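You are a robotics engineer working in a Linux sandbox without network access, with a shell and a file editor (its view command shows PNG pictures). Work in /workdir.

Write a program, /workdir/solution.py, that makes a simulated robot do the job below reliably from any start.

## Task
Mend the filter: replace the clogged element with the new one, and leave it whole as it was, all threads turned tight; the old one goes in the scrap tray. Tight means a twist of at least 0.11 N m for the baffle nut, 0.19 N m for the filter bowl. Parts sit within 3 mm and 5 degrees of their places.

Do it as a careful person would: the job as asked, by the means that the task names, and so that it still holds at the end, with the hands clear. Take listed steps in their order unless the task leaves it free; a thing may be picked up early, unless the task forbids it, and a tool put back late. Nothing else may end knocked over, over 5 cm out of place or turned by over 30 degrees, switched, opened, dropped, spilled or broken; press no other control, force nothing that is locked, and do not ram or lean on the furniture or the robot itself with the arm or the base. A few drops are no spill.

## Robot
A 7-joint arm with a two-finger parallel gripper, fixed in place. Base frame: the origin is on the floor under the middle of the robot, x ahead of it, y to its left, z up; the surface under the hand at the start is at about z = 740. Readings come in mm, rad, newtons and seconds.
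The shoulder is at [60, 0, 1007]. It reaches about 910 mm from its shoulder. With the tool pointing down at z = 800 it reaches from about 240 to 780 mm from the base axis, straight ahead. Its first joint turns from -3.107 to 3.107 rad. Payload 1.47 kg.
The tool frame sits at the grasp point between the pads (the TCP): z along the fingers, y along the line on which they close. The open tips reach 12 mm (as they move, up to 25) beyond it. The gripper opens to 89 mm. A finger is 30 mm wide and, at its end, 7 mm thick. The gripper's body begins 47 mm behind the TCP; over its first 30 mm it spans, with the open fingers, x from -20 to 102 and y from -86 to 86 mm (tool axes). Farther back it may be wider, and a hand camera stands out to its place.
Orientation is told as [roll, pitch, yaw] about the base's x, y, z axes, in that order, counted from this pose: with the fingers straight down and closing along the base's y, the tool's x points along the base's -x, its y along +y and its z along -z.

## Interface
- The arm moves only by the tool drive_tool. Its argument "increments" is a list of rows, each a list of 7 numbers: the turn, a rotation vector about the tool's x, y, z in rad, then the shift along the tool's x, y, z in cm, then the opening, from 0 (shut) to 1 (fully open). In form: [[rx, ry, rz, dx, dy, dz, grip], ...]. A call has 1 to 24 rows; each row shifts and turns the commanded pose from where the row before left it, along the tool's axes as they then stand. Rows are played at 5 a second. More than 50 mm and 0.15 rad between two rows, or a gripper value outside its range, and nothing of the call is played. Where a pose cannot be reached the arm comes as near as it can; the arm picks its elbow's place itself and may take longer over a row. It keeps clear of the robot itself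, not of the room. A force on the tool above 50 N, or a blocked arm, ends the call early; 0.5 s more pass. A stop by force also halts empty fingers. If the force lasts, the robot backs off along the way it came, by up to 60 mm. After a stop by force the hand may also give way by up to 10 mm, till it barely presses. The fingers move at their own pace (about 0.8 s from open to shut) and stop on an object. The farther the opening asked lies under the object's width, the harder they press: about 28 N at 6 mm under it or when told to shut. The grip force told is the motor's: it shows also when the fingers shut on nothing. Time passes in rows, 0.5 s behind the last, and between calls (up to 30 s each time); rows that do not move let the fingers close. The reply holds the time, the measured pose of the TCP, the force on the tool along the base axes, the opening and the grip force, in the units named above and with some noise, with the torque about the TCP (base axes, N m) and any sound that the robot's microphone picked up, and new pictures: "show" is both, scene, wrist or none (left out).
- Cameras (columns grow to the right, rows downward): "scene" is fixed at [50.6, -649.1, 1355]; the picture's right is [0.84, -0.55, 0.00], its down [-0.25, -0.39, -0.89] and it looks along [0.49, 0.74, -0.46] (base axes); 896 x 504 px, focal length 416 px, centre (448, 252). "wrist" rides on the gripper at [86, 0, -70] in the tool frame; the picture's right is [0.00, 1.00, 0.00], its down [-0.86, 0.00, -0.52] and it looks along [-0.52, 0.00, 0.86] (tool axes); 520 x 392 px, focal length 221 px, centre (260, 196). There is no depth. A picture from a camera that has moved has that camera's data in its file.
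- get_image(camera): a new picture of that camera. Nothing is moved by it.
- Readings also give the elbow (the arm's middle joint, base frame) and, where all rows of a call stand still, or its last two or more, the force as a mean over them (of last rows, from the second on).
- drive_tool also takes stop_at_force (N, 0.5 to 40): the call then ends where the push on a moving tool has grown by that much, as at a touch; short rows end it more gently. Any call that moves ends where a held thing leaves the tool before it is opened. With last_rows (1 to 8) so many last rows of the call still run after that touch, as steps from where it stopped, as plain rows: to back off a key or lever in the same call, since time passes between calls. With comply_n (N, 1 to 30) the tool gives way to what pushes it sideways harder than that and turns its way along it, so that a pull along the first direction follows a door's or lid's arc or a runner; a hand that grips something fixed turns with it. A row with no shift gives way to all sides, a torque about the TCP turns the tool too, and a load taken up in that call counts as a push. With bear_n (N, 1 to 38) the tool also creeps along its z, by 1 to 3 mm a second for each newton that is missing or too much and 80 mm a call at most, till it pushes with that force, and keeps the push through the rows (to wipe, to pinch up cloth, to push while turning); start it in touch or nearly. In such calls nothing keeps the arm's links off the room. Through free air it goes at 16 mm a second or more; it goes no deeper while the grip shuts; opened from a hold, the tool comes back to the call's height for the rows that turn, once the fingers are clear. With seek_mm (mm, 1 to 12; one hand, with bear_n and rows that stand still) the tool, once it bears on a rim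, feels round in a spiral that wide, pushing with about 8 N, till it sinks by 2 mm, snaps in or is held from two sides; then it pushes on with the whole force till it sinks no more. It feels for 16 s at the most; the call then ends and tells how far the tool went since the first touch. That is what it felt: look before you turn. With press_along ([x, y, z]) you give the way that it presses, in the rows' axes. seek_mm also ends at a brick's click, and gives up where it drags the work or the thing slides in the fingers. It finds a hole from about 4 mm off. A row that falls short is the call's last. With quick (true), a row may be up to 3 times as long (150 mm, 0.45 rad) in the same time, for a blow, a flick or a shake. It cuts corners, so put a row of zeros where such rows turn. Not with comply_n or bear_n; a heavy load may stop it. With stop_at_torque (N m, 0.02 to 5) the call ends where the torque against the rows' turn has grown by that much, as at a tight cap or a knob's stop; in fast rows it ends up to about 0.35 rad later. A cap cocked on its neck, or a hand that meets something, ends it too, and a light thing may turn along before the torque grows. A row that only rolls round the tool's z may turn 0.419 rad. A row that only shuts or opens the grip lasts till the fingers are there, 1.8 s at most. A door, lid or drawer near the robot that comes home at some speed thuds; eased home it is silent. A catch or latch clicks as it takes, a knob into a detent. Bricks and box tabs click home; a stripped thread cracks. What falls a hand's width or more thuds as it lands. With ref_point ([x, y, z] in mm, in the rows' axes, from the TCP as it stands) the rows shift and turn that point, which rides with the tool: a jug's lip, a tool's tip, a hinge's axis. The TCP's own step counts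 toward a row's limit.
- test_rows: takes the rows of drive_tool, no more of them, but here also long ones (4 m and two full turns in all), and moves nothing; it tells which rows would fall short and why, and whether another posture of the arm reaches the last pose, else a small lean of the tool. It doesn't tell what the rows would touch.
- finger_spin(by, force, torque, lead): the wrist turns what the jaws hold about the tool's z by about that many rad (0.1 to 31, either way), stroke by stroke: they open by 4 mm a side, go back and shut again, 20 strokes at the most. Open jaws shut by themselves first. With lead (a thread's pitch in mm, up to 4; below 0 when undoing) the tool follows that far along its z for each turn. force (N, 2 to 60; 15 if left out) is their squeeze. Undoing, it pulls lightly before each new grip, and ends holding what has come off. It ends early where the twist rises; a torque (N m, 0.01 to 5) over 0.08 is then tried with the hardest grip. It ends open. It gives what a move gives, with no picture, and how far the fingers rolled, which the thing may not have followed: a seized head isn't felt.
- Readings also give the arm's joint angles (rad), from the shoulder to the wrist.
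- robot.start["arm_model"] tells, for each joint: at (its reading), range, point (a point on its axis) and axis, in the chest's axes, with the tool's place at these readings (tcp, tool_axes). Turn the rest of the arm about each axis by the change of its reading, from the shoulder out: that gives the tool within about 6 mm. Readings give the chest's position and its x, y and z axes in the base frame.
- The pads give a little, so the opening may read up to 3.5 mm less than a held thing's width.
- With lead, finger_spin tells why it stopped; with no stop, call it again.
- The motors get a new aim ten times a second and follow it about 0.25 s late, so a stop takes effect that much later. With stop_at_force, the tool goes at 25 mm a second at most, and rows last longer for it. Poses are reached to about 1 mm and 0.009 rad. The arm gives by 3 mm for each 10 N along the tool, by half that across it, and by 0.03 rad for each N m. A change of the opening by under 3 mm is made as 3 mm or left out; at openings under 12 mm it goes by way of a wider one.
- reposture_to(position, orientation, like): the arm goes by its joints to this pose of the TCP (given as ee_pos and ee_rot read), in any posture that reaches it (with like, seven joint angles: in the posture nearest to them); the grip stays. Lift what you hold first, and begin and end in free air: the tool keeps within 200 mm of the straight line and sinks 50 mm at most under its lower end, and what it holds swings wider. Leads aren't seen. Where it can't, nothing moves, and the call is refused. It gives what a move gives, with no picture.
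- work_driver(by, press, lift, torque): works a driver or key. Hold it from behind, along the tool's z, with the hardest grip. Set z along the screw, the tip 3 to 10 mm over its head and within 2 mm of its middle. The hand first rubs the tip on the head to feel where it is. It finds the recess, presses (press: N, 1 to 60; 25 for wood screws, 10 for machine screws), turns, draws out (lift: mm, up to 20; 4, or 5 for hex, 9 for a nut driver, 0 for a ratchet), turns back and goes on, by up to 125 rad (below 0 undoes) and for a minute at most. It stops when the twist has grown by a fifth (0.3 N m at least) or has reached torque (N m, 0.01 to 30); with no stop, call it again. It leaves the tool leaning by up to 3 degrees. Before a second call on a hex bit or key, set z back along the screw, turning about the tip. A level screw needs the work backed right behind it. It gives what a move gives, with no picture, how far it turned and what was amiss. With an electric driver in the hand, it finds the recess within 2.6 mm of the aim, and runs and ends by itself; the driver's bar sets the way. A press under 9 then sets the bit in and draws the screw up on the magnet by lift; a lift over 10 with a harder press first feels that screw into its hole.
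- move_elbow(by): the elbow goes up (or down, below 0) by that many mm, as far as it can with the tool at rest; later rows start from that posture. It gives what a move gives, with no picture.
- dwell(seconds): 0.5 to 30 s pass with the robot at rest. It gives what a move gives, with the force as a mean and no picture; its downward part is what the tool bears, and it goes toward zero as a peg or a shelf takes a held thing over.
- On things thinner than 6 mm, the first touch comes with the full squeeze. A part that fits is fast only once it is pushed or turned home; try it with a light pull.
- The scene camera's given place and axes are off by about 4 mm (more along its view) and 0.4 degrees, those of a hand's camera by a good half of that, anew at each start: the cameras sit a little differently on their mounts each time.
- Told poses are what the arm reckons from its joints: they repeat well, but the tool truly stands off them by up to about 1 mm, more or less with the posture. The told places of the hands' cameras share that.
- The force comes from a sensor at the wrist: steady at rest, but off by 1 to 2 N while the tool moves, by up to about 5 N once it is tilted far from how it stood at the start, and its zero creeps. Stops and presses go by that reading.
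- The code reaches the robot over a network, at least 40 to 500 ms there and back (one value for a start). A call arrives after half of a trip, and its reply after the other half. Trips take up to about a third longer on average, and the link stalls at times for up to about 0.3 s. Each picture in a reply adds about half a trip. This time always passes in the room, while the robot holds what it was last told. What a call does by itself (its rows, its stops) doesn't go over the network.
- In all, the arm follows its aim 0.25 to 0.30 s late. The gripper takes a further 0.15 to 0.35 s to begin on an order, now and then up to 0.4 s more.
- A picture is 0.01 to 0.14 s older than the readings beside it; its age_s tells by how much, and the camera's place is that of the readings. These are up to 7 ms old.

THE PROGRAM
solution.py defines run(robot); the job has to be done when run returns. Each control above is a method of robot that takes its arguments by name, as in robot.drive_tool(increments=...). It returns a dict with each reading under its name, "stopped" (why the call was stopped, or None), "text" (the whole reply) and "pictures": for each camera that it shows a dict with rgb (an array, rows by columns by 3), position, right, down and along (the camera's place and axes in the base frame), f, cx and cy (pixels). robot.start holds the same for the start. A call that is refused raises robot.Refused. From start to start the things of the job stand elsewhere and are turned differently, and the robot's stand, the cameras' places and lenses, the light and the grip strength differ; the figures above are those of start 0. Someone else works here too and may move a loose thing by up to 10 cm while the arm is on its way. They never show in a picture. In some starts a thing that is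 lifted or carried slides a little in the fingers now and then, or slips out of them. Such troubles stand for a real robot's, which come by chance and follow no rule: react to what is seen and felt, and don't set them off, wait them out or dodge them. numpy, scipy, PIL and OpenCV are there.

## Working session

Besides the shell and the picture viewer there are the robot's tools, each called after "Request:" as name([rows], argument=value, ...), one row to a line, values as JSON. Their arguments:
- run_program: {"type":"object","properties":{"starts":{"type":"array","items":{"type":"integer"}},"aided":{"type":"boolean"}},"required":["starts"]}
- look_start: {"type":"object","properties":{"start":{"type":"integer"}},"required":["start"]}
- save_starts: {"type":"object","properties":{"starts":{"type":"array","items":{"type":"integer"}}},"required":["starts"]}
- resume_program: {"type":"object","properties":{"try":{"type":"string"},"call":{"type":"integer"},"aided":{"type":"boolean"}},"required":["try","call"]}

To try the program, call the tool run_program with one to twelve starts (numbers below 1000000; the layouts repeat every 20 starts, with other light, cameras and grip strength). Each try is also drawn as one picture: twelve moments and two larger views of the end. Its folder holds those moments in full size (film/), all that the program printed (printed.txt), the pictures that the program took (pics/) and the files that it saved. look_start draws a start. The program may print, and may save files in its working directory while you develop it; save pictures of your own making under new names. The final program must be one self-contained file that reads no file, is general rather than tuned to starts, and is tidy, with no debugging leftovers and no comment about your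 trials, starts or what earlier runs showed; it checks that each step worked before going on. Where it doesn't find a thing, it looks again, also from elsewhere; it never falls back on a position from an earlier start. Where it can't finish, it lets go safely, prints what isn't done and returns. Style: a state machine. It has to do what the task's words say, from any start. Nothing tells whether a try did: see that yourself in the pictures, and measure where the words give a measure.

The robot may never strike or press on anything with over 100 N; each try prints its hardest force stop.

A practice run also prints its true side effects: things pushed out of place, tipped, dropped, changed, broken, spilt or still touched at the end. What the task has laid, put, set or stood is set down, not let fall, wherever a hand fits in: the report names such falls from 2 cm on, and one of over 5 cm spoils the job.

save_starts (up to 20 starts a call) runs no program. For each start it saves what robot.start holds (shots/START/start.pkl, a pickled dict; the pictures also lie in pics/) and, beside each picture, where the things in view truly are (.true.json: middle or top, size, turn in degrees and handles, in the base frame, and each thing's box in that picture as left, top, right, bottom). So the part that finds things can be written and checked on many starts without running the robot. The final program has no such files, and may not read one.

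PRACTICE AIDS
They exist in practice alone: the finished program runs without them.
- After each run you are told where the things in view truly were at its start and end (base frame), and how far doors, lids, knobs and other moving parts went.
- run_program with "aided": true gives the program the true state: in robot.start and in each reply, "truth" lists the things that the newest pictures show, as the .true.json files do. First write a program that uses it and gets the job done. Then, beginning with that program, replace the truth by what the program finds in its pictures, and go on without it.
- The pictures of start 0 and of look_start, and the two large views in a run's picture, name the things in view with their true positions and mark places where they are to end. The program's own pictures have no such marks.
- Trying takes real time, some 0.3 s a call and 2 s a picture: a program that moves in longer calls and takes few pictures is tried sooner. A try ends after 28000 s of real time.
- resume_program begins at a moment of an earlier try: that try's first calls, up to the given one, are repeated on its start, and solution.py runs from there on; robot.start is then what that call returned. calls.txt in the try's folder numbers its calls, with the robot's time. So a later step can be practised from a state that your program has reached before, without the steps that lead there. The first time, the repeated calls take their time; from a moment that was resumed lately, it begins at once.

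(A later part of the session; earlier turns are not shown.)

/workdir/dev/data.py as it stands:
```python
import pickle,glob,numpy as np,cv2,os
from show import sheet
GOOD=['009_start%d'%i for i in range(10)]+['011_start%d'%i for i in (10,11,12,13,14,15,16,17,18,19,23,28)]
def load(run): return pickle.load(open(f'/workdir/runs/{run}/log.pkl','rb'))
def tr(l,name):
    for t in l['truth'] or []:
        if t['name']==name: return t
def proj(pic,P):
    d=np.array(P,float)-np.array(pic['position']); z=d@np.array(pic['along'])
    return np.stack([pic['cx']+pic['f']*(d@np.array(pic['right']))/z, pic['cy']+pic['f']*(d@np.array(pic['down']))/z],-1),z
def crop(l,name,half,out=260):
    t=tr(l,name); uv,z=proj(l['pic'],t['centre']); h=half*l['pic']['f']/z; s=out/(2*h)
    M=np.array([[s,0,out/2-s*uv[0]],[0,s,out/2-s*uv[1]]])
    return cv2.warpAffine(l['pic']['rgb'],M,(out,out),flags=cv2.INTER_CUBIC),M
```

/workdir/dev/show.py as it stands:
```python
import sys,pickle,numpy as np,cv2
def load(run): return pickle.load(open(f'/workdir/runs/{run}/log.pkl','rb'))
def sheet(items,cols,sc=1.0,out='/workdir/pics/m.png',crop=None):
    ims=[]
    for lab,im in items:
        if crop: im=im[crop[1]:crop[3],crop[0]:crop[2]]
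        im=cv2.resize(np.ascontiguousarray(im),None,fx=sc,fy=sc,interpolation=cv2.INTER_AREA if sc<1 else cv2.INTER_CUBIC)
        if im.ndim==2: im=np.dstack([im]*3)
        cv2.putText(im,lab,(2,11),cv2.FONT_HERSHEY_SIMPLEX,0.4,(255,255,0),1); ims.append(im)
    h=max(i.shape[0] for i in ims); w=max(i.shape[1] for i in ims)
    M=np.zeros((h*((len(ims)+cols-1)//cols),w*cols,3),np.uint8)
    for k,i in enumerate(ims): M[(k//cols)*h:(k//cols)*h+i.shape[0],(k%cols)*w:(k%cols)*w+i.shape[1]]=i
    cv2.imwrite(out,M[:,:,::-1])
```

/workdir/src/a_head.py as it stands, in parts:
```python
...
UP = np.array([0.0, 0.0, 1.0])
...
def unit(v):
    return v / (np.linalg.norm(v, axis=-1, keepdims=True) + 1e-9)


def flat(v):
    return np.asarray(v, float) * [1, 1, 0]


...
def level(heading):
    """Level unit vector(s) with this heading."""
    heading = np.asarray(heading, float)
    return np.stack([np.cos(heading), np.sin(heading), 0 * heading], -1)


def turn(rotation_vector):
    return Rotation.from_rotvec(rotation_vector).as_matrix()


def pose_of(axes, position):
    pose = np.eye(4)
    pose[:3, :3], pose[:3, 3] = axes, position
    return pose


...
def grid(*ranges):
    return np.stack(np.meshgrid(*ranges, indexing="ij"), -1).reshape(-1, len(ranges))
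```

View /workdir/pics/m.png

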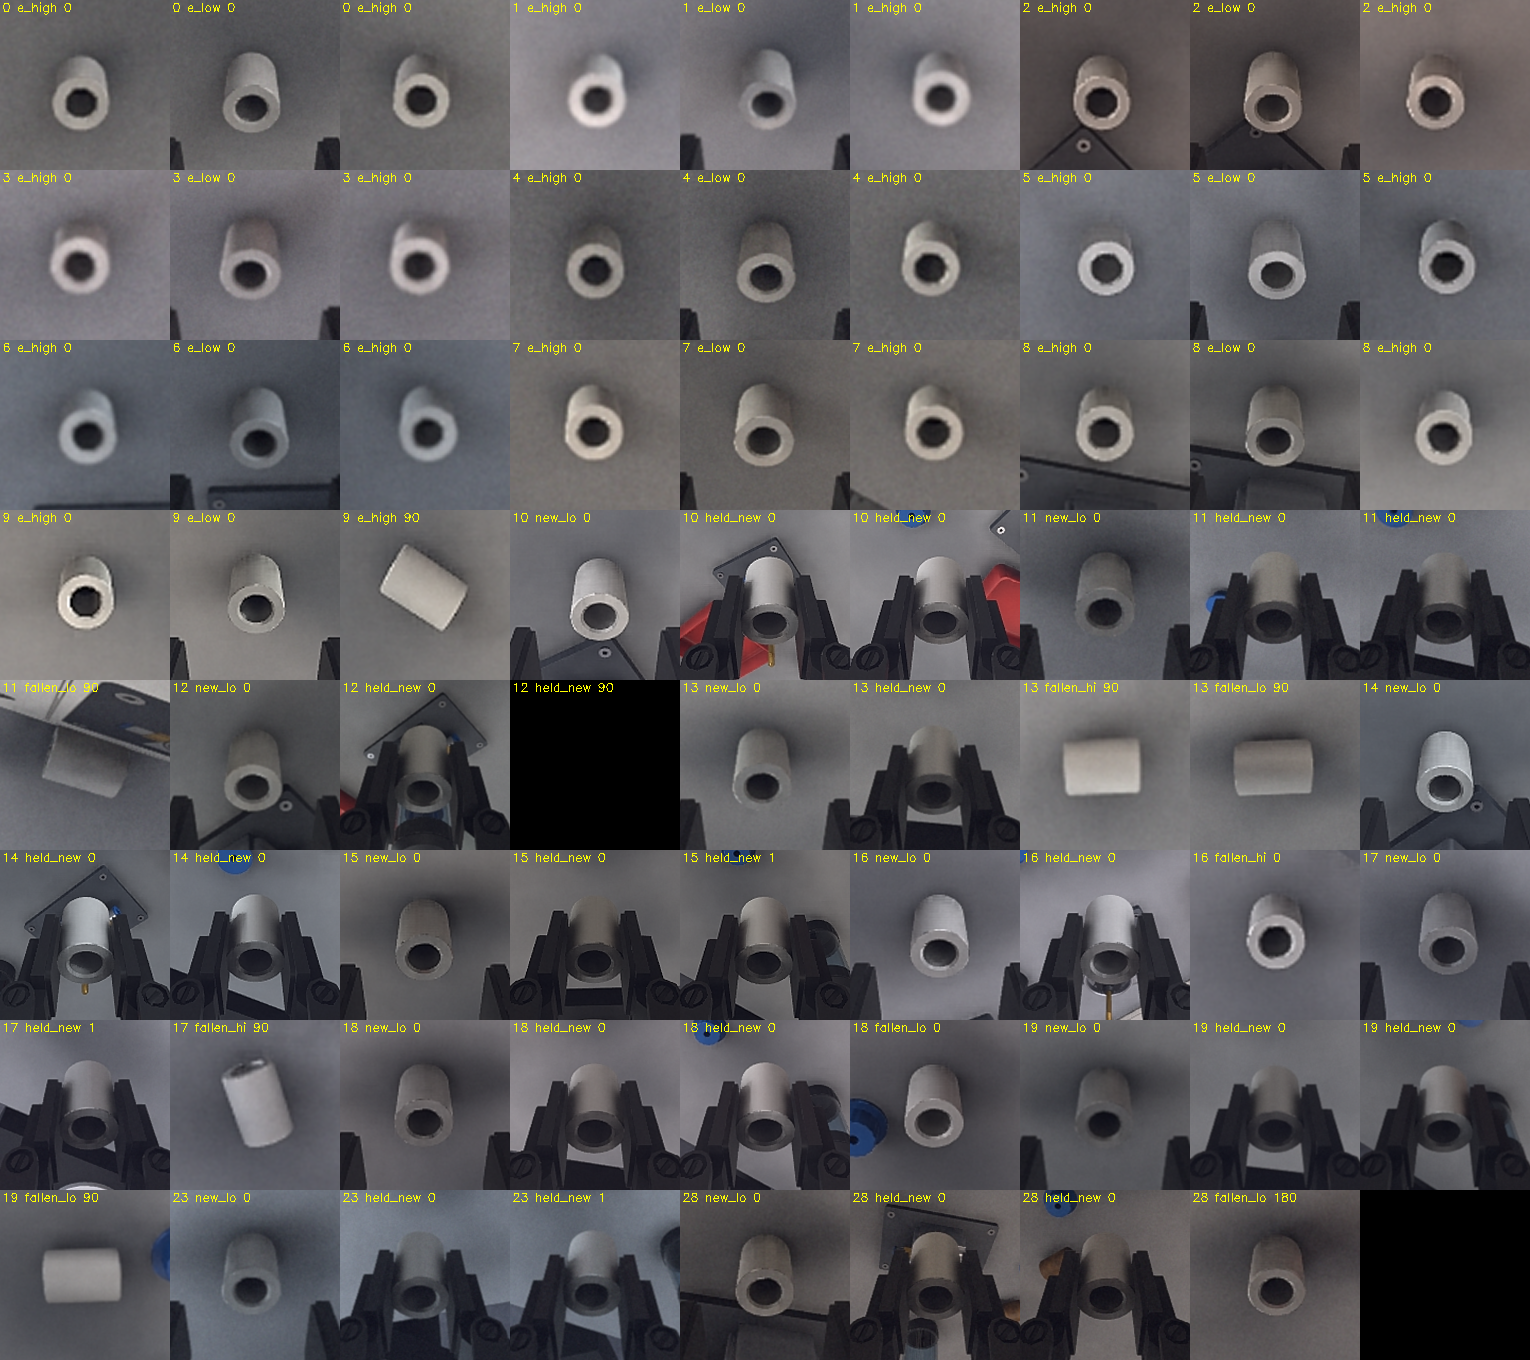

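```bash
cd /workdir/src; cat > b_vision.py <<'E'
# ---------------------------------------------------------------- the hand's shape

STROKE = 89.0


def finger_tip(width):
    """How far the finger tips reach beyond the TCP at this opening."""
    return np.sqrt(55 ** 2 - (width / 2 - 9) ** 2) - 30


def jaw_blocks(width):
    """Corners of convex blocks round the fingers, their links and the palm, in the tool frame."""
    pad, tip = width / 2, finger_tip(width)
    finger = [(pad, tip), (pad + 7, tip), (pad + 11, tip - 20), (pad + 15, tip - 42), (pad, tip - 42)]
    link = [(pad + 2, tip - 42), (pad + 18, tip - 42), (min(pad + 50, 86), tip - 72), (62, -90), (14, -75)]
    blocks = [np.array([(x, side * y, z) for x in (-15, 15) for y, z in outline])
              for side in (-1, 1) for outline in (finger, link)]
    return blocks + [grid((-29, 29), (-54, 54), (-46, -70))]


# ---------------------------------------------------------------- pictures

def ramp(value, low, high):
    return np.clip((value - low) / (high - low), 0, 1).astype(np.float32)


def blur(image, sigma):
    return cv2.GaussianBlur(image, (0, 0), sigma)


class View:
    """A picture with its camera, as maps of colours and of edge directions."""

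    def __init__(self, picture, hand=(), shift=0.0):
        self.eye = np.array(picture["position"], float) + shift
        self.axes = np.array([picture["right"], picture["down"], picture["along"]], float)
        self.focal = float(picture["f"])
        self.middle = np.array([picture["cx"], picture["cy"]], float) - 0.5
        rgb = np.asarray(picture["rgb"], np.float32)
        self.clear = np.ones(rgb.shape[:2], np.float32)
        for block in hand:
            cv2.fillConvexPoly(self.clear, cv2.convexHull(np.int32(np.round(self.project(block)))), 0)
        self.clear = cv2.erode(self.clear, np.ones((3, 3)))
        self.find_edges(rgb)
        self.find_colours(rgb)

    def find_edges(self, rgb):
        """Thin edges as vectors at twice their normal's angle, so that polarity drops out."""
        shade = blur(np.log(rgb + 25), 0.8)
        gx, gy = (cv2.Sobel(shade, cv2.CV_32F, *order, scale=1 / 8) for order in ((1, 0), (0, 1)))
        energy = (gx * gx + gy * gy).mean(2) + 1e-9
        self.slope = np.sqrt(energy)
        crest = (self.slope / cv2.dilate(self.slope, np.ones((3, 3)))) ** 4
        strength = energy / (energy + 0.015 ** 2) * crest * self.clear
        field = np.dstack([(gx * gx - gy * gy).mean(2), (2 * gx * gy).mean(2)]) * (strength / energy)[..., None]
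        self.edges = {"fine": 1.2 * blur(field, 0.6), "coarse": 2.6 * blur(field, 2.0)}

    def find_colours(self, rgb):
        """How well each pixel fits each colour, with the bench top taken as plain grey."""
        rgb = blur(rgb, 0.6) + 6
        plain = (self.clear > 0) & (np.ptp(rgb, axis=2) < 0.25 * rgb.mean(2))
        plain &= (rgb.mean(2) > 80) & (rgb.mean(2) < 190)
        tone = rgb / (np.median(rgb[plain], axis=0) if plain.any() else 125)
        light = tone.mean(2)
        warm, yellow = np.log(tone[..., 0] / tone[..., 1]), np.log(tone[..., 1] / tone[..., 2])
        grey = ramp(np.hypot(warm, yellow), 0.3, 0.18)
        around = cv2.medianBlur(np.uint8(np.clip(light, 0.6, 2) * 100), 75) / np.float32(100)
        self.colours = {name: layer * self.clear for name, layer in {
            "blue": ramp(-warm - yellow, 0.45, 0.8),
            "red": ramp(warm, 0.45, 0.7) * ramp(yellow / np.maximum(warm, 0.1), 0.3, 0.15),
            "brown": ramp(warm, 0.12, 0.25) * ramp(warm, 0.8, 0.6) * ramp(yellow, 0.1, 0.22)
                     * ramp(yellow - 2 * warm, 0.1, -0.1),
            "brass": cv2.dilate(ramp(yellow, 0.25, 0.45) * ramp(warm, 0.6, 0.45), np.ones((3, 3))),
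            "white": ramp(light / around, 1.0, 1.25) * grey,
            "black": ramp(light, 0.62, 0.45) * grey,
        }.items()}
        self.light, self.grey = light, grey

    def project(self, points):
        local = (points - self.eye) @ self.axes.T
        return self.middle + self.focal * local[..., :2] / np.maximum(local[..., 2:], 1.0)

    def ray(self, pixels):
        offset = (np.asarray(pixels, float) - self.middle) / self.focal
        return offset @ self.axes[:2] + self.axes[2]

    def on_level(self, pixels, height):
        """Where these pixels' rays meet a level plane."""
        ray = self.ray(pixels)
        return self.eye + ray * (height - self.eye[2]) / np.minimum(ray[..., 2:], -1e-3)

    @staticmethod
    def read(layer, pixels):
        """A map's values at these pixels; zero outside the picture."""
        count = pixels.size // 2
        places = np.resize(np.clip(pixels, -9, 9000).astype(np.float32), (count // 512 + 1, 512, 2))
        values = cv2.remap(layer, places, None, cv2.INTER_LINEAR)
        return values.reshape(-1, *layer.shape[2:])[:count].reshape(pixels.shape[:-1] + layer.shape[2:])


# ---------------------------------------------------------------- turned parts in pictures

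Fit = namedtuple("Fit", "centre axis score")


class Shape:
    """A solid of revolution that can be matched to pictures.

    profile: (radius, height) from the foot's inner rim round the outside to the top's inner rim.
    probes:  (colour, radius, height, weight) of spots beside the axis that have a colour or not.
    rests:   (tilt, height of the centre) of the ways in which it can rest on a level top.
    """

    def __init__(self, profile, probes, rests):
        profile = np.array(profile, float)
        self.radius, self.height = profile.max(0)
        self.profile = profile - [0, self.height / 2]
        self.probes = [(colour, radius, height - self.height / 2, weight)
                       for colour, radius, height, weight in probes]
        self.rests = rests
        steps = np.diff(self.profile, axis=0)
        normals = np.vstack([[-1, 0], unit(steps[:, ::-1] * [1, -1]), [-1, 0]])
        arcs, limbs = [], []
        for (r, z), before, after in zip(self.profile, normals, normals[1:]):
            convex = before[0] * after[1] - before[1] * after[0] > 0
            angles = np.linspace(0, 2 * np.pi, int(1.2 * r) + 9) if r > 0 else []
            arcs += [(r, z, a, b, *before, *after, convex) for a, b in zip(angles, angles[1:])]
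        for corner, step, normal in zip(self.profile, steps, normals[1:]):
            marks = corner + np.linspace(0, 1, int(abs(step[1]) / 4 + 1.5))[:, None] * step
            limbs += [(*a, *b, normal[1] / normal[0], side) for a, b in zip(marks, marks[1:]) for side in (-1, 1)]
        self.arcs, self.limbs = np.array(arcs).T, np.array(limbs).T
        self.discs = np.vstack([self.profile, (self.profile[1:] + self.profile[:-1])[steps[:, 1] > 8] / 2])

    @staticmethod
    def facing(view, centres, axes):
        """For each pose, axes whose x points toward the camera, and the camera's x and z in them."""
        to_eye = view.eye - centres
        high = (to_eye * axes).sum(1, keepdims=True)
        toward = to_eye - high * axes + 1e-6
        far = np.linalg.norm(toward, axis=1, keepdims=True)
        return np.stack([toward / far, np.cross(axes, toward / far), axes], 1), far, high

    def outline(self, view, centres, axes):
        """Short pieces of the rims and flanks in the picture, and whether each is in sight."""
        basis, far, high = self.facing(view, centres, axes)
        r, z, a, b, r1, z1, r2, z2, convex = self.arcs
        out, up = far * np.cos((a + b) / 2) - r, high - z
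        first, second = r1 * out + z1 * up > 0, r2 * out + z2 * up > 0
        shown = np.where(convex > 0, first | second, first & second)
        arcs = np.stack([np.stack([r * np.cos(t), r * np.sin(t), z], -1) for t in (a, b)], 1)
        arcs[..., :2] *= (1 + (b - a) ** 2 / 8)[:, None, None]
        r1, z1, r2, z2, slope, side = self.limbs
        cos = np.clip((r1 - slope * (high - z1)) / far, -1, 1)
        sin = side * np.sqrt(1 - cos ** 2)
        limbs = np.stack([np.stack([r * cos, r * sin, z + 0 * cos], -1) for r, z in ((r1, z1), (r2, z2))], 2)
        pieces = np.concatenate([np.broadcast_to(arcs, (len(far),) + arcs.shape), limbs], 1)
        shown = np.concatenate([shown, np.abs(cos) < 1], 1)
        x, y, z = np.moveaxis(pieces.mean(2), -1, 0)
        for radius, height in self.discs[self.discs[:, 0] > 9]:
            t = (height - z) / (high - z + 1e-9)
            shown &= (t < 1e-4) | (np.hypot(x + t * (far - x), y * (1 - t)) > radius - 0.5)
        points = centres[:, None] + pieces.reshape(len(far), -1, 3) @ basis
        return view.project(points).reshape(len(far), -1, 2, 2), shown

    def edge_match(self, view, centres, axes, sharpness):
        """How much of the outline lies on edges, in units of the part's girth."""
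        pieces, shown = self.outline(view, centres, axes)
        middles = pieces.mean(2)
        dx, dy = np.moveaxis(pieces[:, :, 1] - pieces[:, :, 0], -1, 0)
        length = np.hypot(dx, dy) + 1e-6
        field = view.read(view.edges[sharpness], middles)
        along = (field[..., 0] * (dy * dy - dx * dx) - field[..., 1] * 2 * dx * dy) / length
        gain = (along - 0.15 * length * view.read(view.clear, middles)) * shown
        depth = np.maximum((centres - view.eye) @ view.axes[2], 50)
        return gain.sum(1) * depth / (view.focal * (5 * self.radius + 1.5 * self.height))

    def colour_match(self, view, centres, axes):
        across = unit(np.cross(axes, view.eye - centres))
        return sum(weight / 2 * view.read(view.colours[colour],
                                          view.project(centres + height * axes + side * radius * across))
                   for colour, radius, height, weight in self.probes for side in (-1, 1))

    def match(self, views, centres, axes, sharpness="fine"):
        return np.mean([self.edge_match(view, centres, axes, sharpness) for view in views], axis=0)

    def refine(self, views, centre, axis, shifts, turns=(), reach=2.0):
        """Climb to the best pose nearby, shifting along and turning about the given directions."""
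        lever = max(self.radius, self.height / 2)
        twists = np.array([(*s, 0, 0, 0) for s in shifts] + [(0, 0, 0, *(t / lever)) for t in turns])
        moves = grid(*[(0, -1, 1)] * len(twists)) @ twists
        for _ in range(40):
            centres = centre + reach * moves[:, :3]
            axes = unit(axis + reach * np.cross(moves[:, 3:], axis))
            scores = self.match(views, centres, axes, "coarse" if reach > 1.2 else "fine")
            best = scores.argmax()
            centre, axis = centres[best], axes[best]
            if best == 0:
                reach /= 2
            if reach < 0.1:
                break
        return Fit(centre, axis, scores[best])

    def best_of(self, views, centres, axes, settle):
        """The best pose near any of these guesses; settle(centre, axis) refines one of them."""
        colour = np.mean([self.colour_match(view, centres, axes) for view in views], axis=0)
        keep = np.argsort(-colour)[:2500]
        centres, axes = centres[keep], axes[keep]
        scores = colour[keep] / 2 + np.concatenate([self.match(views, centres[i:i + 250], axes[i:i + 250], "coarse")
                                                    for i in range(0, len(keep), 250)])
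        fits = []
        for _ in range(8):
            best = scores.argmax()
            scores[(np.linalg.norm(centres - centres[best], axis=1) < 9) & (axes @ axes[best] > 0.9)] = -9
            centre, axis, edges = settle(centres[best], axes[best])
            colour = np.mean([self.colour_match(view, centre[None], axis[None])[0] for view in views])
            fits.append(Fit(centre, axis, edges * min(1.0, 0.3 + 1.2 * colour)))
        return max(fits, key=lambda fit: fit.score)

    def search(self, views, places, rests=None):
        """The part at rest on one of these places."""
        centres, axes = [], []
        for tilt, height in rests or self.rests:
            for heading in np.arange(0, 6.28, np.pi / 12) if np.sin(tilt) > 0.1 else [0]:
                centres.append(places + height * UP)
                axes.append(np.tile(np.cos(tilt) * UP + np.sin(tilt) * level(heading), (len(places), 1)))

        def settle(centre, axis):
            return self.refine(views, centre, axis, np.eye(3)[:2], [UP] if abs(axis[2]) < 0.9 else [])

        return self.best_of(views, np.concatenate(centres), np.concatenate(axes), settle)


def tube(colour):
    return Shape(profile=[(8, 0), (14, 0), (14, 38), (8, 38)],
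                 probes=[(colour, 10.5, 35, 0.6), (colour, 7, 19, 0.2), (colour, 10.5, 5, 0.2), (colour, 22, 25, -0.7)],
                 rests=[(0, 19), (np.pi / 2, 14)])


BOWL_SHAPE = Shape(
    profile=[(21, 0), (24, 0), (24, 10), (26, 10), (26, 21), (23.5, 21), (23.5, 73), (26, 73), (26, 85), (19, 91),
             (4.5, 91), (4.5, 100), (0, 100)],
    probes=[("black", 19, 82, 0.45), ("black", 9, 80, 0.2), ("black", 18, 13, 0.25), ("brass", 0, 99, 0.4),
            ("black", 34, 82, -0.5)],
    rests=[(0, 50), (1.58, 26)])
NUT_SHAPE = Shape(
    profile=[(3.3, 0), (18, 0), (18, 3), (13, 3), (13, 17), (3.3, 17)],
    probes=[("blue", 14, 2, 0.5), ("blue", 9, 14, 0.5), ("blue", 25, 5, -0.7)],
    rests=[(0, 8.5), (np.pi, 8.5), (1.92, 14.9)])


E
cat > ../dev/vis.py <<'E'
import sys,time
from data import *
exec(open('/workdir/src/a_head.py').read()+open('/workdir/src/b_vision.py').read())
np.set_printoptions(suppress=True,precision=2,linewidth=200)
SH={'filter bowl':BOWL_SHAPE,'baffle nut':NUT_SHAPE,'new element':tube('white'),'clogged element':tube('brown')}
def view(l,shift=(0,0,0)):
    return View(l['pic'],[b@l['R'].T+l['p'] for b in jaw_blocks(l['width'])] if l['cam']=='wrist' else [],l['R']@np.array(shift,float))
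def overlay(l,v,S,fit,half=None,out=300,gain=1.5):
    half=half or max(S.radius,S.height/2)*1.5
    uv=v.project(fit.centre); h=half*v.focal/((fit.centre-v.eye)@v.axes[2]); s=out/(2*h)
    M=np.array([[s,0,out/2-s*uv[0]],[0,s,out/2-s*uv[1]]])
    im=cv2.warpAffine(l['pic']['rgb'],M,(out,out),flags=cv2.INTER_CUBIC); im=np.uint8(np.clip(im*gain,0,255))
    P,sh=S.outline(v,fit.centre[None],fit.axis[None])
    for p in P[0][sh[0]].mean(1):
        q=M@[*p,1]; cv2.circle(im,tuple(np.int32(np.round(q*8))),9,(255,255,0),-1,cv2.LINE_AA,3)
    return im
E
cat > ../dev/v5.py <<'E'
from vis import *
it=[]
def one(r,i,name):
    l=load(r)[i]; t=tr(l,name); t0=time.time(); v=view(l); t1=time.time(); S=SH[name]
    c=np.array(t['centre']); g=grid(np.arange(-60,61,4.),np.arange(-60,61,4.),[0])+flat(c)+[0.7,1.1,t['foot_top_z'][0] if t['tilt']<5 else 740]
    f=S.search([v],g); t2=time.time()
    f=S.refine([v],f.centre,f.axis,np.eye(3),reach=1)
    print(r,i,name,f.centre-c,f.axis,t['tilt'],round(f.score,2),'%.2f %.2f'%(t1-t0,t2-t1))
    it.append((f'{r} {i}',overlay(l,v,S,f,out=390)))
one('011_start14',56,'filter bowl') if load('011_start14')[56]['tag'].startswith('fallen_lo') else one('011_start14',[i for i,l in enumerate(load('011_start14')) if l['tag']=='fallen_lo_filter bowl'][0],'filter bowl')
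one('011_start15',56,'filter bowl'); one('011_start16',53,'filter bowl'); one('011_start10',4,'filter bowl')
for r in (10,11,16): one(f'011_start{r}',23,'baffle nut')
one('011_start10',15,'baffle nut'); one('011_start10',35,'new element');one('011_start10',32,'clogged element'); one('011_start10',32,'new element'); one('011_start10',25,'filter bowl')
sheet(it,4)
E
cd ../dev; python v5.py
```

```text
011_start14 56 filter bowl [-1.8   1.22 -1.5 ] [-0.01  1.   -0.01] 91 0.41 0.07 0.95
011_start15 56 filter bowl [-2.55  0.48  0.  ] [-0.54  0.84 -0.01] 91 0.47 0.06 0.89
011_start16 53 filter bowl [ 1.83 -0.53 -0.75] [0. 0. 1.] 0 0.49 0.06 0.91
011_start10 4 filter bowl [ 1.2  -0.53 -0.75] [0. 0. 1.] 0 0.5 0.06 0.80
011_start10 23 baffle nut [ 0.32 -2.77 -1.  ] [0. 0. 1.] 0 0.79 0.06 0.23
011_start11 23 baffle nut [1.2 0.6 1. ] [ 0.  0. -1.] 180 0.82 0.06 0.23
011_start16 23 baffle nut [ 1.7   0.1  -0.73] [ 0.26 -0.9  -0.34] 110 0.72 0.06 0.23
011_start10 15 baffle nut [-1.55 -3.65 -3.25] [0. 0. 1.] 0 0.77 0.06 0.22
011_start10 35 new element [ 1.08 -3.02 -1.25] [0. 0. 1.] 0 0.6 0.06 0.17
011_start10 32 clogged element [ 3.95 -0.77  0.  ] [-0.43  0.9   0.  ] 90 0.26 0.06 0.17
011_start10 32 new element [ 2.7  -7.4  -4.25] [0. 0. 1.] 0 0.68 0.06 0.17
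011_start10 25 filter bowl [ 1.45 -2.15  0.62] [0. 0. 1.] 0 0.62 0.06 0.87
```

View /workdir/pics/m.png

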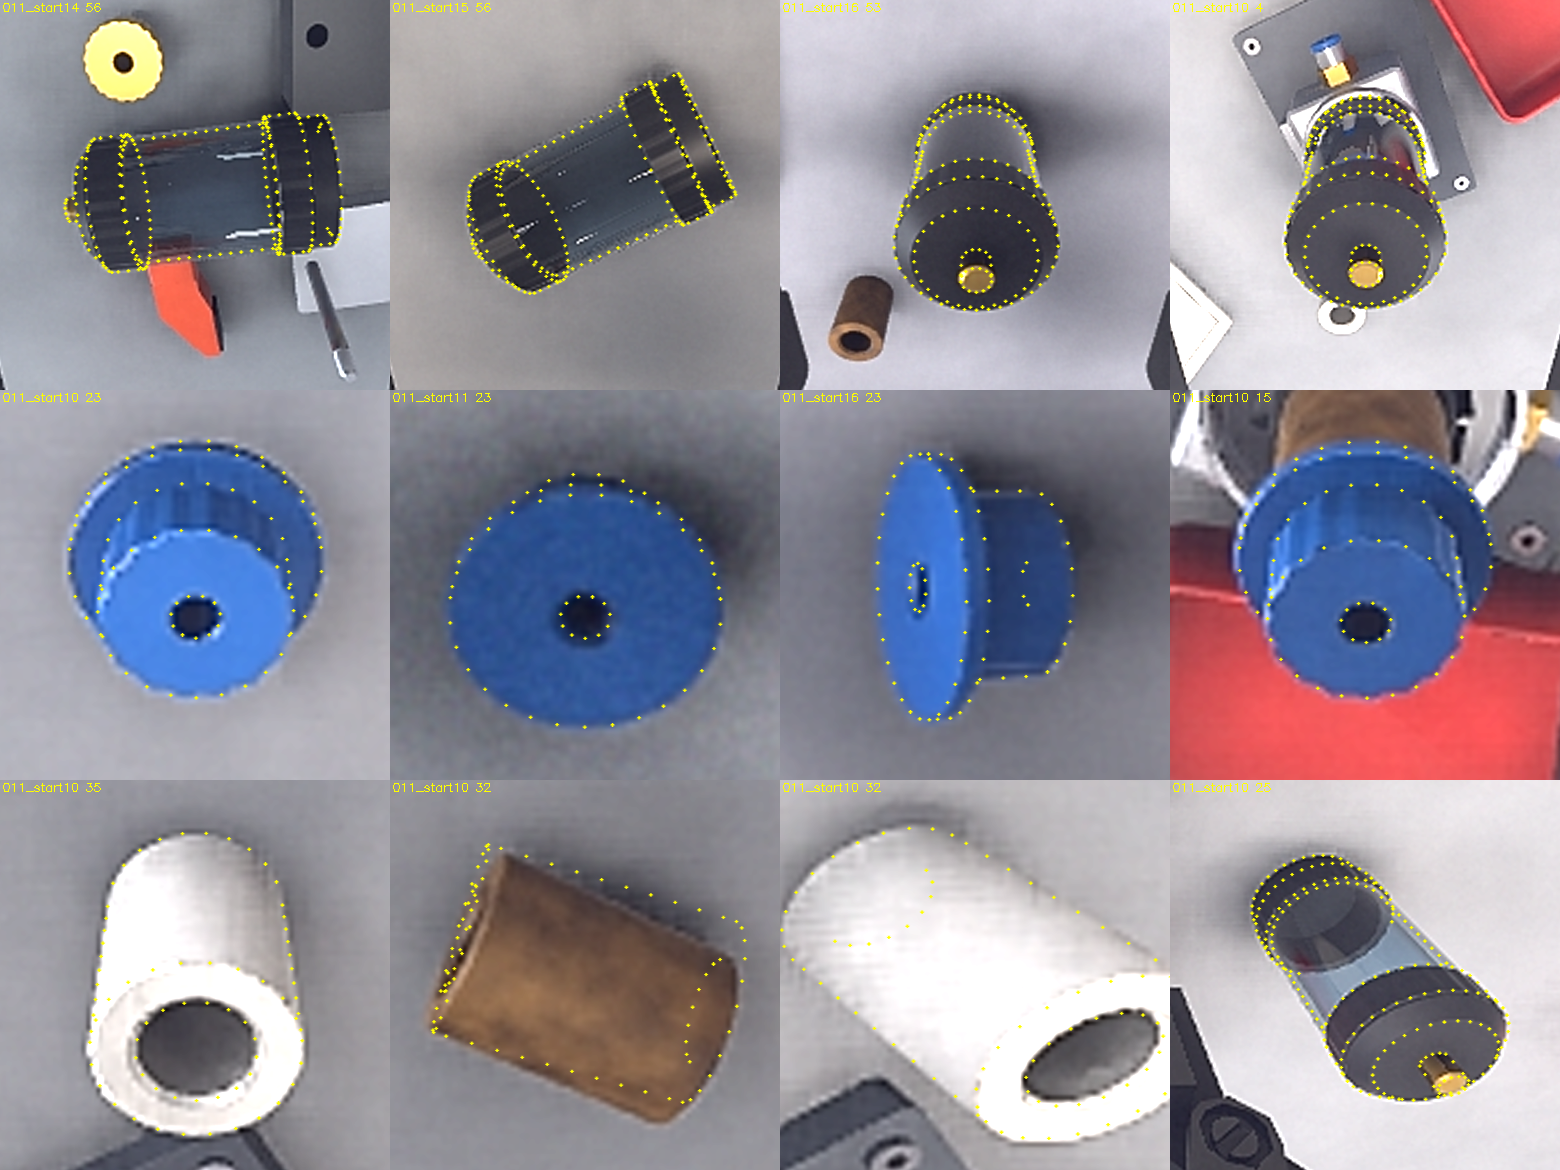

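```bash
cd /workdir/src; python - <<'E'
s=open('b_vision.py').read()
s=s.replace("normals = np.vstack([[-1, 0], unit(steps[:, ::-1] * [1, -1]), [-1, 0]])","normals = np.pad(unit(steps[:, ::-1] * [1, -1]), ((1, 1), (0, 0)), mode=\"edge\")")
s=s.replace("cv2.dilate(self.slope, np.ones((3, 3)))) ** 4","cv2.dilate(self.slope, np.ones((3, 3)))) ** 4")
open('b_vision.py','w').write(s)
E
cat > ../dev/v6.py <<'E'
from vis import *
from scipy.optimize import least_squares
# per-run camera shift (and small turn) from standing parts with known truth
out={}
for r in GOOD:
    L=load(r); obs=[]
    for l in L:
        if l['cam']!='wrist' or l['tag'].startswith('held') or l['tag'] in('e_lift','e_carry','e_down'): continue
        v=None
        for name,S in SH.items():
            t=tr(l,name)
            if not t or t['tilt']>1: continue
            c=np.array(t['centre']); c[2]=t['foot_top_z'][0]+S.height/2
            uv,z=proj(l['pic'],c)
            if not(60<uv[0]<460 and 40<uv[1]<270 and 80<z<330): continue
            if name=='filter bowl' and c[2]>800 and l['tag'] not in('ring','near'): continue
            if name!='filter bowl' and c[2]>800 and l['tag'] not in('nut_on','nut_on_hi','old_on','new_on'): continue
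            if name!='baffle nut' and c[2]>800 and l['tag'].startswith('nut'): continue
            v=v or view(l)
            f=S.search([v],grid(np.arange(-6,7,3.),np.arange(-6,7,3.),[0])+c-[0,0,S.height/2],S.rests[:1])
            if f.score>0.35:
                k={'filter bowl':30,'baffle nut':2}.get(name,10)
                obs.append((l,name,v.project(f.centre+k*UP),c+k*UP,f.score))
    def res(x):
        R=[]
        for l,name,uv,c,s in obs:
            p=l['pic']; A=np.array([p['right'],p['down'],p['along']]); d=turn(x[3:]/1000)@(A@(c-np.array(p['position'])-l['R']@x[:3]))
            R+=list((np.array([p['cx'],p['cy']])-0.5+p['f']*d[:2]/d[2]-uv)*d[2]/p['f'])
        return np.r_[R,x[:3]*0.1,x[3:]*0.1]
    s=least_squares(res,np.zeros(6),loss='soft_l1',f_scale=0.5)
    print(r,len(obs),s.x,'rms %.2f'%np.sqrt(np.mean(s.fun[:-6]**2)),'f',L[0]['pic']['f'])
    out[r]=s.x
pickle.dump(out,open('cal.pkl','wb'))
E
cd ../dev; time python v6.py
```

```text
009_start0 16 [ 3.5   1.14 -1.48  1.46 -2.69  2.34] rms 0.62 f 221.2
009_start1 17 [ 2.57 -2.17 -3.38  0.93  3.12 -2.71] rms 0.81 f 221.2
009_start2 18 [ 1.68  0.95  1.65 -6.04 -5.08 -1.  ] rms 1.28 f 221.2
009_start3 14 [-0.65  2.32  2.36  0.56 -1.02  1.61] rms 0.57 f 221.2
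009_start4 18 [ 1.79  1.26 -0.52  1.38  2.04 -1.79] rms 1.10 f 221.2
009_start5 15 [ 3.72 -0.26 -0.83 10.    3.73 -2.96] rms 0.79 f 221.2
009_start6 17 [ 0.64 -2.1  -1.72  4.37 -1.19 -1.22] rms 0.77 f 221.2
009_start7 15 [-1.86  0.28  1.5   1.18 -1.21 -0.28] rms 0.36 f 221.2
009_start8 14 [-2.36  0.36  3.04 -2.9   0.8   2.31] rms 0.72 f 221.2
009_start9 10 [-0.68 -0.56 -3.65  1.27 -2.06  3.81] rms 0.65 f 221.2
011_start10 48 [ 0.46 -1.76 -0.43 -0.57  3.91 -2.13] rms 0.93 f 221.2
011_start11 26 [-3.7  -0.1   3.66 -1.22  1.69  0.17] rms 0.96 f 221.2
011_start12 22 [ 3.22  0.11 -2.67 -1.42 -5.86  2.53] rms 0.28 f 221.2
011_start13 8 [ 0.61  0.26  0.07  2.34 -0.81  3.12] rms 1.03 f 221.2
011_start14 37 [ 1.69  0.29 -2.89 -4.98  0.42  0.35] rms 0.58 f 221.2
011_start15 29 [ 1.43  0.46 -1.13 -3.47 -2.45 -0.38] rms 0.46 f 221.2
011_start16 51 [-3.03 -0.6   0.93 -0.89  0.4  -2.66] rms 0.62 f 221.2
011_start17 8 [-2.13 -2.12 -1.42 -3.61 -1.85  2.88] rms 0.24 f 221.2
011_start18 38 [-0.92  0.02  1.17  4.14 -0.28 -3.03] rms 0.41 f 221.2
011_start19 25 [ 0.81  1.02 -1.83 -3.11  1.92  0.4 ] rms 0.45 f 221.2
011_start23 37 [-0.62  1.25 -1.31  4.56  0.2  -1.  ] rms 0.60 f 221.2
011_start28 42 [-0.7  -0.18 -1.07  2.28 -0.35  0.26] rms 1.61 f 221.2
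real	1m21.553s
user	1m20.741s
sys	0m0.783s
```

```bash
cd /workdir/dev; cat >> vis.py <<'E'
CAL=pickle.load(open('/workdir/dev/cal.pkl','rb')) if os.path.exists('/workdir/dev/cal.pkl') else {}
def cview(r,l,rot=True):
    x=CAL[r]; p=dict(l['pic'])
    if rot:
        A=turn(x[3:]/1000)@np.array([p['right'],p['down'],p['along']]); p['right'],p['down'],p['along']=A
    return View(p,[b@l['R'].T+l['p'] for b in jaw_blocks(l['width'])],l['R']@x[:3])
E
cat > v7.py <<'E'
from vis import *
from multiprocessing import Pool
cv2.setNumThreads(1)
def job(r):
    out=[]
    for i,l in enumerate(load(r)):
        if l['cam']!='wrist' or l['tag'].startswith('held') or l['tag'] in('e_lift','e_carry','e_down') or l['tag'].endswith('around'): continue
        if l['tag']=='ring' and i%4: continue
        v=cview(r,l)
        g=grid(np.arange(250,850,5.),np.arange(-350,750,5.),[740]); uv=v.project(g); ok=(v.read(v.clear,uv)>0.5)&(np.linalg.norm(g-v.eye,axis=1)<560)&(np.linalg.norm(flat(g-l['p']),axis=1)<220); g=g[ok]
        if len(g)<100: continue
        for name,S in SH.items():
            t=tr(l,name)
            if name=='filter bowl' and (r[:3]=='009' or l['tag'] in ('ring','survey')): continue
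            if name!='new element' and r[:3]=='009' and i>1: continue
            f=S.search([v],g)
            vis=False; err=None
            if t and t['foot_top_z'][0]<750:
                c=np.array(t['centre']); pts=c+grid(*[(-1,1)]*3)*S.radius*0.7; vis=(v.read(v.clear,v.project(pts)).min()>0.5) and np.linalg.norm(flat(c-l['p']))<210
            if t: err=f.centre-t['centre']
            out.append(dict(r=r,i=i,tag=l['tag'],name=name,vis=vis,err=err,fit=tuple(f),tilt=t and t['tilt'],on=bool(t and t['foot_top_z'][0]>=750),dist=np.linalg.norm(f.centre-v.eye)))
    return out
with Pool(2) as p: R=sum(p.map(job,GOOD,1),[])
pickle.dump(R,open('ev.pkl','wb'))
E
cat > v8.py <<'E'
from vis import *
R=pickle.load(open('ev.pkl','rb')); bad=[]
for name in SH:
    A=[x for x in R if x['name']==name]
    def right(x):
        if x['err'] is None or np.linalg.norm(x['err'])>6: return False
        tl=np.degrees(np.arccos(np.clip(x['fit'][1][2],-1,1))); return abs(tl-x['tilt'])<15 or ('element' in name and abs(180-tl-x['tilt'])<15)
    T=[x for x in A if x['vis']]; ok=[x for x in T if right(x)]
    F=[x for x in A if x['err'] is None or np.linalg.norm(x['err'])>25]
    W=[x for x in T if not right(x) and np.linalg.norm(x['err'])<=25]
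    print(name,'visible',len(T),'right',len(ok),'near-wrong',len(W),'score pct',np.percentile([x['fit'][2] for x in ok],[0,5,25,50,90]),'err pct',np.percentile([np.linalg.norm(x['err'][:2]) for x in ok],[50,90,99]))
    print('   false scores',np.percentile([x['fit'][2] for x in F],[50,90,97,100]),len(F))
    bad+=[('F',x) for x in sorted(F,key=lambda x:-x['fit'][2])[:5]]+[('W',x) for x in W[:5]]+[('L',x) for x in sorted(ok,key=lambda x:x['fit'][2])[:2]]
it=[]
for k,x in bad:
    l=load(x['r'])[x['i']]; it.append((f"{k} {x['r'][9:]}:{x['i']} {x['name'][:3]} {x['fit'][2]:.2f} t{x['tilt']}",overlay(l,cview(x['r'],l),SH[x['name']],Fit(*x['fit']),out=195)))
sheet(it,8)
E
export OMP_NUM_THREADS=1 OPENBLAS_NUM_THREADS=1; time python v7.py; python v8.py
```

```text
filter bowl visible 116 right 113 near-wrong 1 score pct [0.25 0.35 0.45 0.57 0.75] err pct [0.5  1.06 1.87]
   false scores [0.09 0.17 0.27 0.4 ] 109
baffle nut visible 123 right 105 near-wrong 2 score pct [0.16 0.46 0.7  0.84 1.04] err pct [0.52 0.93 2.63]
   false scores [0.08 0.16 0.3  0.45] 201
new element visible 273 right 265 near-wrong 2 score pct [0.3  0.45 0.58 0.65 0.79] err pct [0.62 1.64 3.19]
   false scores [0.22 0.35 0.44 0.58] 157
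clogged element visible 68 right 54 near-wrong 0 score pct [0.15 0.28 0.47 0.57 0.75] err pct [0.8  1.35 3.27]
   false scores [0.1  0.17 0.23 0.39] 262
real	4m21.020s
user	8m26.291s
sys	0m8.234s
```

View /workdir/pics/m.png

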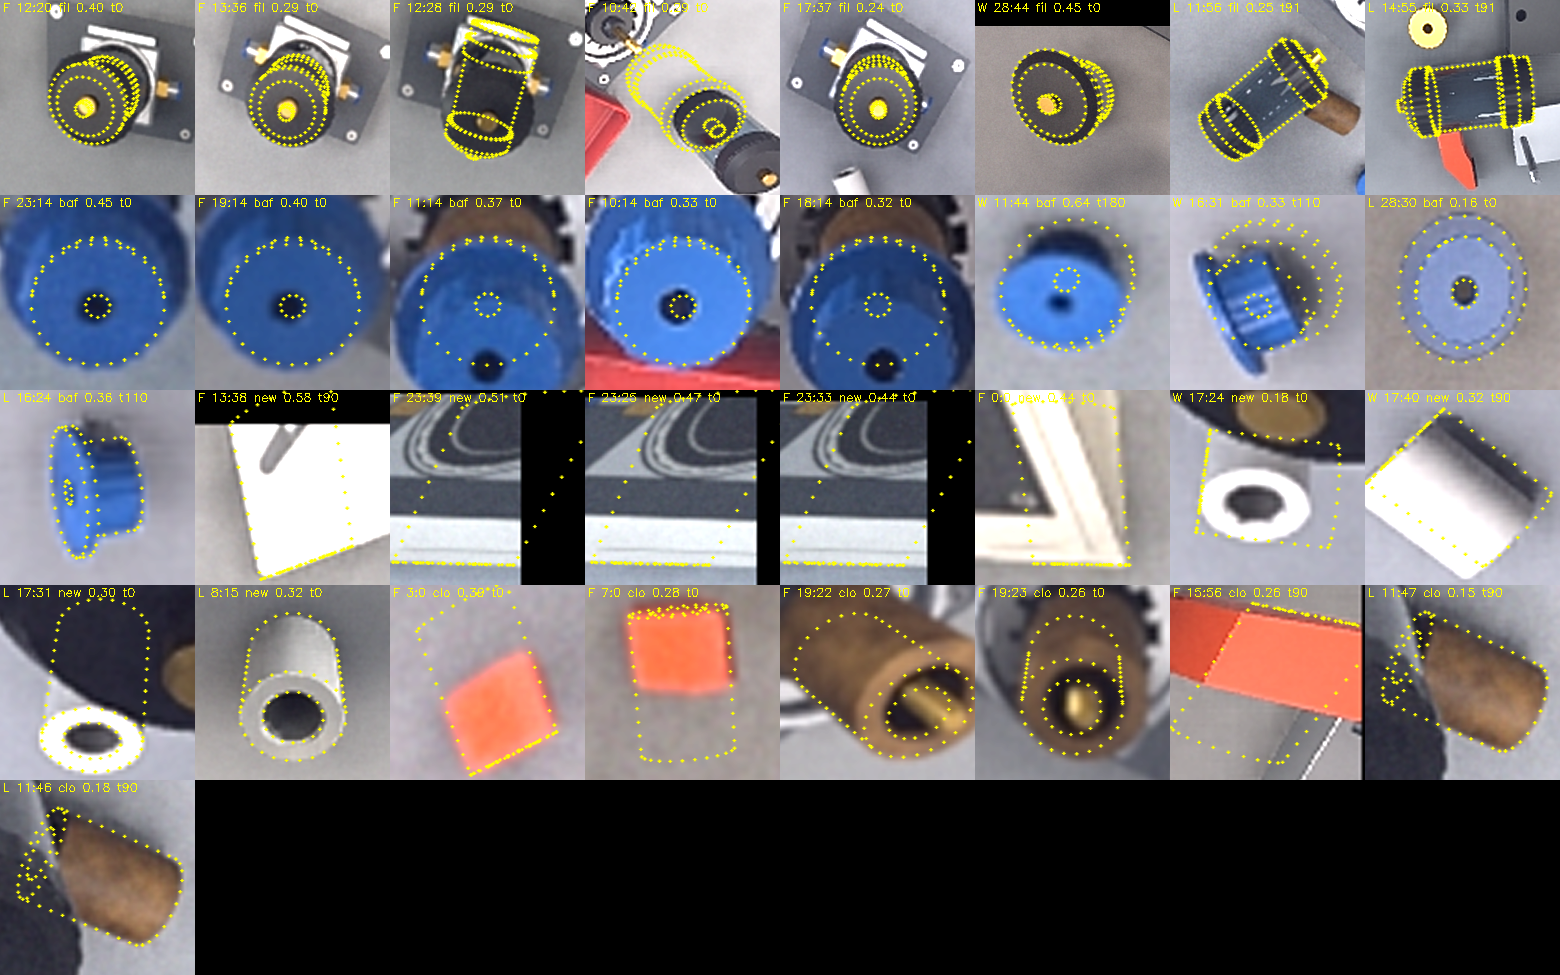

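```bash
cd /workdir/src; python - <<'E'
s=open('b_vision.py').read()
s=s.replace('''        self.edges = {"fine": 1.2 * blur(field, 0.6), "coarse": 2.6 * blur(field, 2.0)}
''','''        self.edges = {sigma: np.hypot(sigma, 0.8) / 0.8 * blur(field, sigma) for sigma in (0.6, 1.2, 2.0, 3.2)}
''')
s=s.replace('''"blue": ramp(-warm - yellow, 0.45, 0.8),''','''"blue": ramp(-yellow, 0.18, 0.36),''')
s=s.replace('''ramp(warm, 0.8, 0.6) * ramp(yellow, 0.1, 0.22)
                     * ramp(yellow - 2 * warm, 0.1, -0.1),''','''ramp(warm, 0.65, 0.5) * ramp(yellow, 0.1, 0.22)
                     * ramp(yellow - 2 * warm, 0.1, -0.1),''')
s=s.replace('''        first, second = r1 * out + z1 * up > 0, r2 * out + z2 * up > 0
        shown = np.where(convex > 0, first | second, first & second)
''','''        first, second = r1 * out + z1 * up, r2 * out + z2 * up
        broadside = np.where(convex > 0, np.maximum(first, second), np.minimum(first, second))
        shown = ramp(broadside / np.hypot(far, high), 0.02, 0.3)
''')
s=s.replace("shown &= (t < 1e-4)","shown *= (t < 1e-4)")
s=s.replace("and whether each is in sight","and how well each is in sight")
a=s.index("    def edge_match"); b=s.index("    def colour_match")
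s=s[:a]+'''    def edge_match(self, view, centres, axes, slack):
        """How much of the outline lies within the slack of an edge, in units of the part's girth."""
        pieces, shown = self.outline(view, centres, axes)
        middles = pieces.mean(2)
        dx, dy = np.moveaxis(pieces[:, :, 1] - pieces[:, :, 0], -1, 0)
        length = np.hypot(dx, dy) + 1e-6
        scale = view.focal / np.maximum((centres - view.eye) @ view.axes[2], 50)
        field = view.read(view.edges[min(view.edges, key=lambda sigma: abs(sigma - slack * np.median(scale)))], middles)
        along = (field[..., 0] * (dy * dy - dx * dx) - field[..., 1] * 2 * dx * dy) / length
        gain = (along - 0.15 * length * view.read(view.clear, middles)) * shown
        return gain.sum(1) / (scale * (5 * self.radius + 1.5 * self.height))

'''+s[b:]
s=s.replace('''    def match(self, views, centres, axes, sharpness="fine"):
        return np.mean([self.edge_match(view, centres, axes, sharpness) for view in views], axis=0)''','''    def match(self, views, centres, axes, slack=0.0):
        return np.mean([self.edge_match(view, centres, axes, slack) for view in views], axis=0)''')
s=s.replace('''"coarse" if reach > 1.2 else "fine")''','''0.8 * reach)''')
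s=s.replace('''axes[i:i + 250], "coarse")''','''axes[i:i + 250], 2.2)''')
s=s.replace("keep = np.argsort(-colour)[:2500]","keep = np.argsort(-colour)[:1500]").replace("for _ in range(8):","for _ in range(5):")
a=s.index("    def search"); b=s.index("def tube")
s=s[:a]+'''    def search(self, views, places, rests=None):
        """The part at rest on one of these places."""
        fits = []
        for tilt, height in rests or self.rests:
            lying = np.sin(tilt) > 0.1
            axes = np.cos(tilt) * UP + np.sin(tilt) * level(np.arange(24 if lying else 1) * np.pi / 12)
            fits.append(self.best_of(
                views, np.repeat(places + height * UP, len(axes), 0), np.tile(axes, (len(places), 1)),
                lambda centre, axis: self.refine(views, centre, axis, np.eye(3)[:2], [UP] if lying else [])))
        return max(fits, key=lambda fit: fit.score)


'''+s[b:]
open('b_vision.py','w').write(s)
E
cd ../dev; sed -i 's/P\[0\]\[sh\[0\]\]/P[0][sh[0]>0.4]/' vis.py
python - <<'E'
s=open('v8.py').read()
s=s.replace("F=[x for x in A if x['err'] is None or np.linalg.norm(x['err'])>25]","F=[x for x in A if x['err'] is None or np.linalg.norm(x['err'])>25 and not(x['on'] and np.linalg.norm(x['err'][:2])<110)]")
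s=s.replace("it=[]","it=[]").replace("bad+=[('F',x) for x in sorted(F,key=lambda x:-x['fit'][2])[:5]]","M=[x for x in T if np.linalg.norm(x['err'])>25]\n    for x in M: x['fit']=(x['fit'][0]-x['err'],UP,x['fit'][2])\n    bad+=[('M',x) for x in M[:5]]+[('F',x) for x in sorted(F,key=lambda x:-x['fit'][2])[:3]]")
open('v8.py','w').write(s)
E
export OMP_NUM_THREADS=1 OPENBLAS_NUM_THREADS=1; time python v7.py; python v8.py
```

```text
filter bowl visible 116 right 115 near-wrong 1 score pct [0.26 0.36 0.4  0.53 0.7 ] err pct [0.5  1.   1.78]
   false scores [0.05 0.12 0.25 0.28] 37
baffle nut visible 123 right 106 near-wrong 3 score pct [0.23 0.48 0.73 0.85 1.03] err pct [0.45 0.99 2.63]
   false scores [0.09 0.14 0.18 0.24] 146
new element visible 273 right 268 near-wrong 1 score pct [0.18 0.45 0.59 0.66 0.78] err pct [0.56 1.69 3.32]
   false scores [0.13 0.2  0.23 0.28] 142
clogged element visible 68 right 55 near-wrong 0 score pct [0.17 0.26 0.44 0.57 0.76] err pct [0.84 1.34 3.02]
   false scores [0.08 0.21 0.24 0.27] 146
real	5m26.219s
user	10m33.606s
sys	0m2.929s
```

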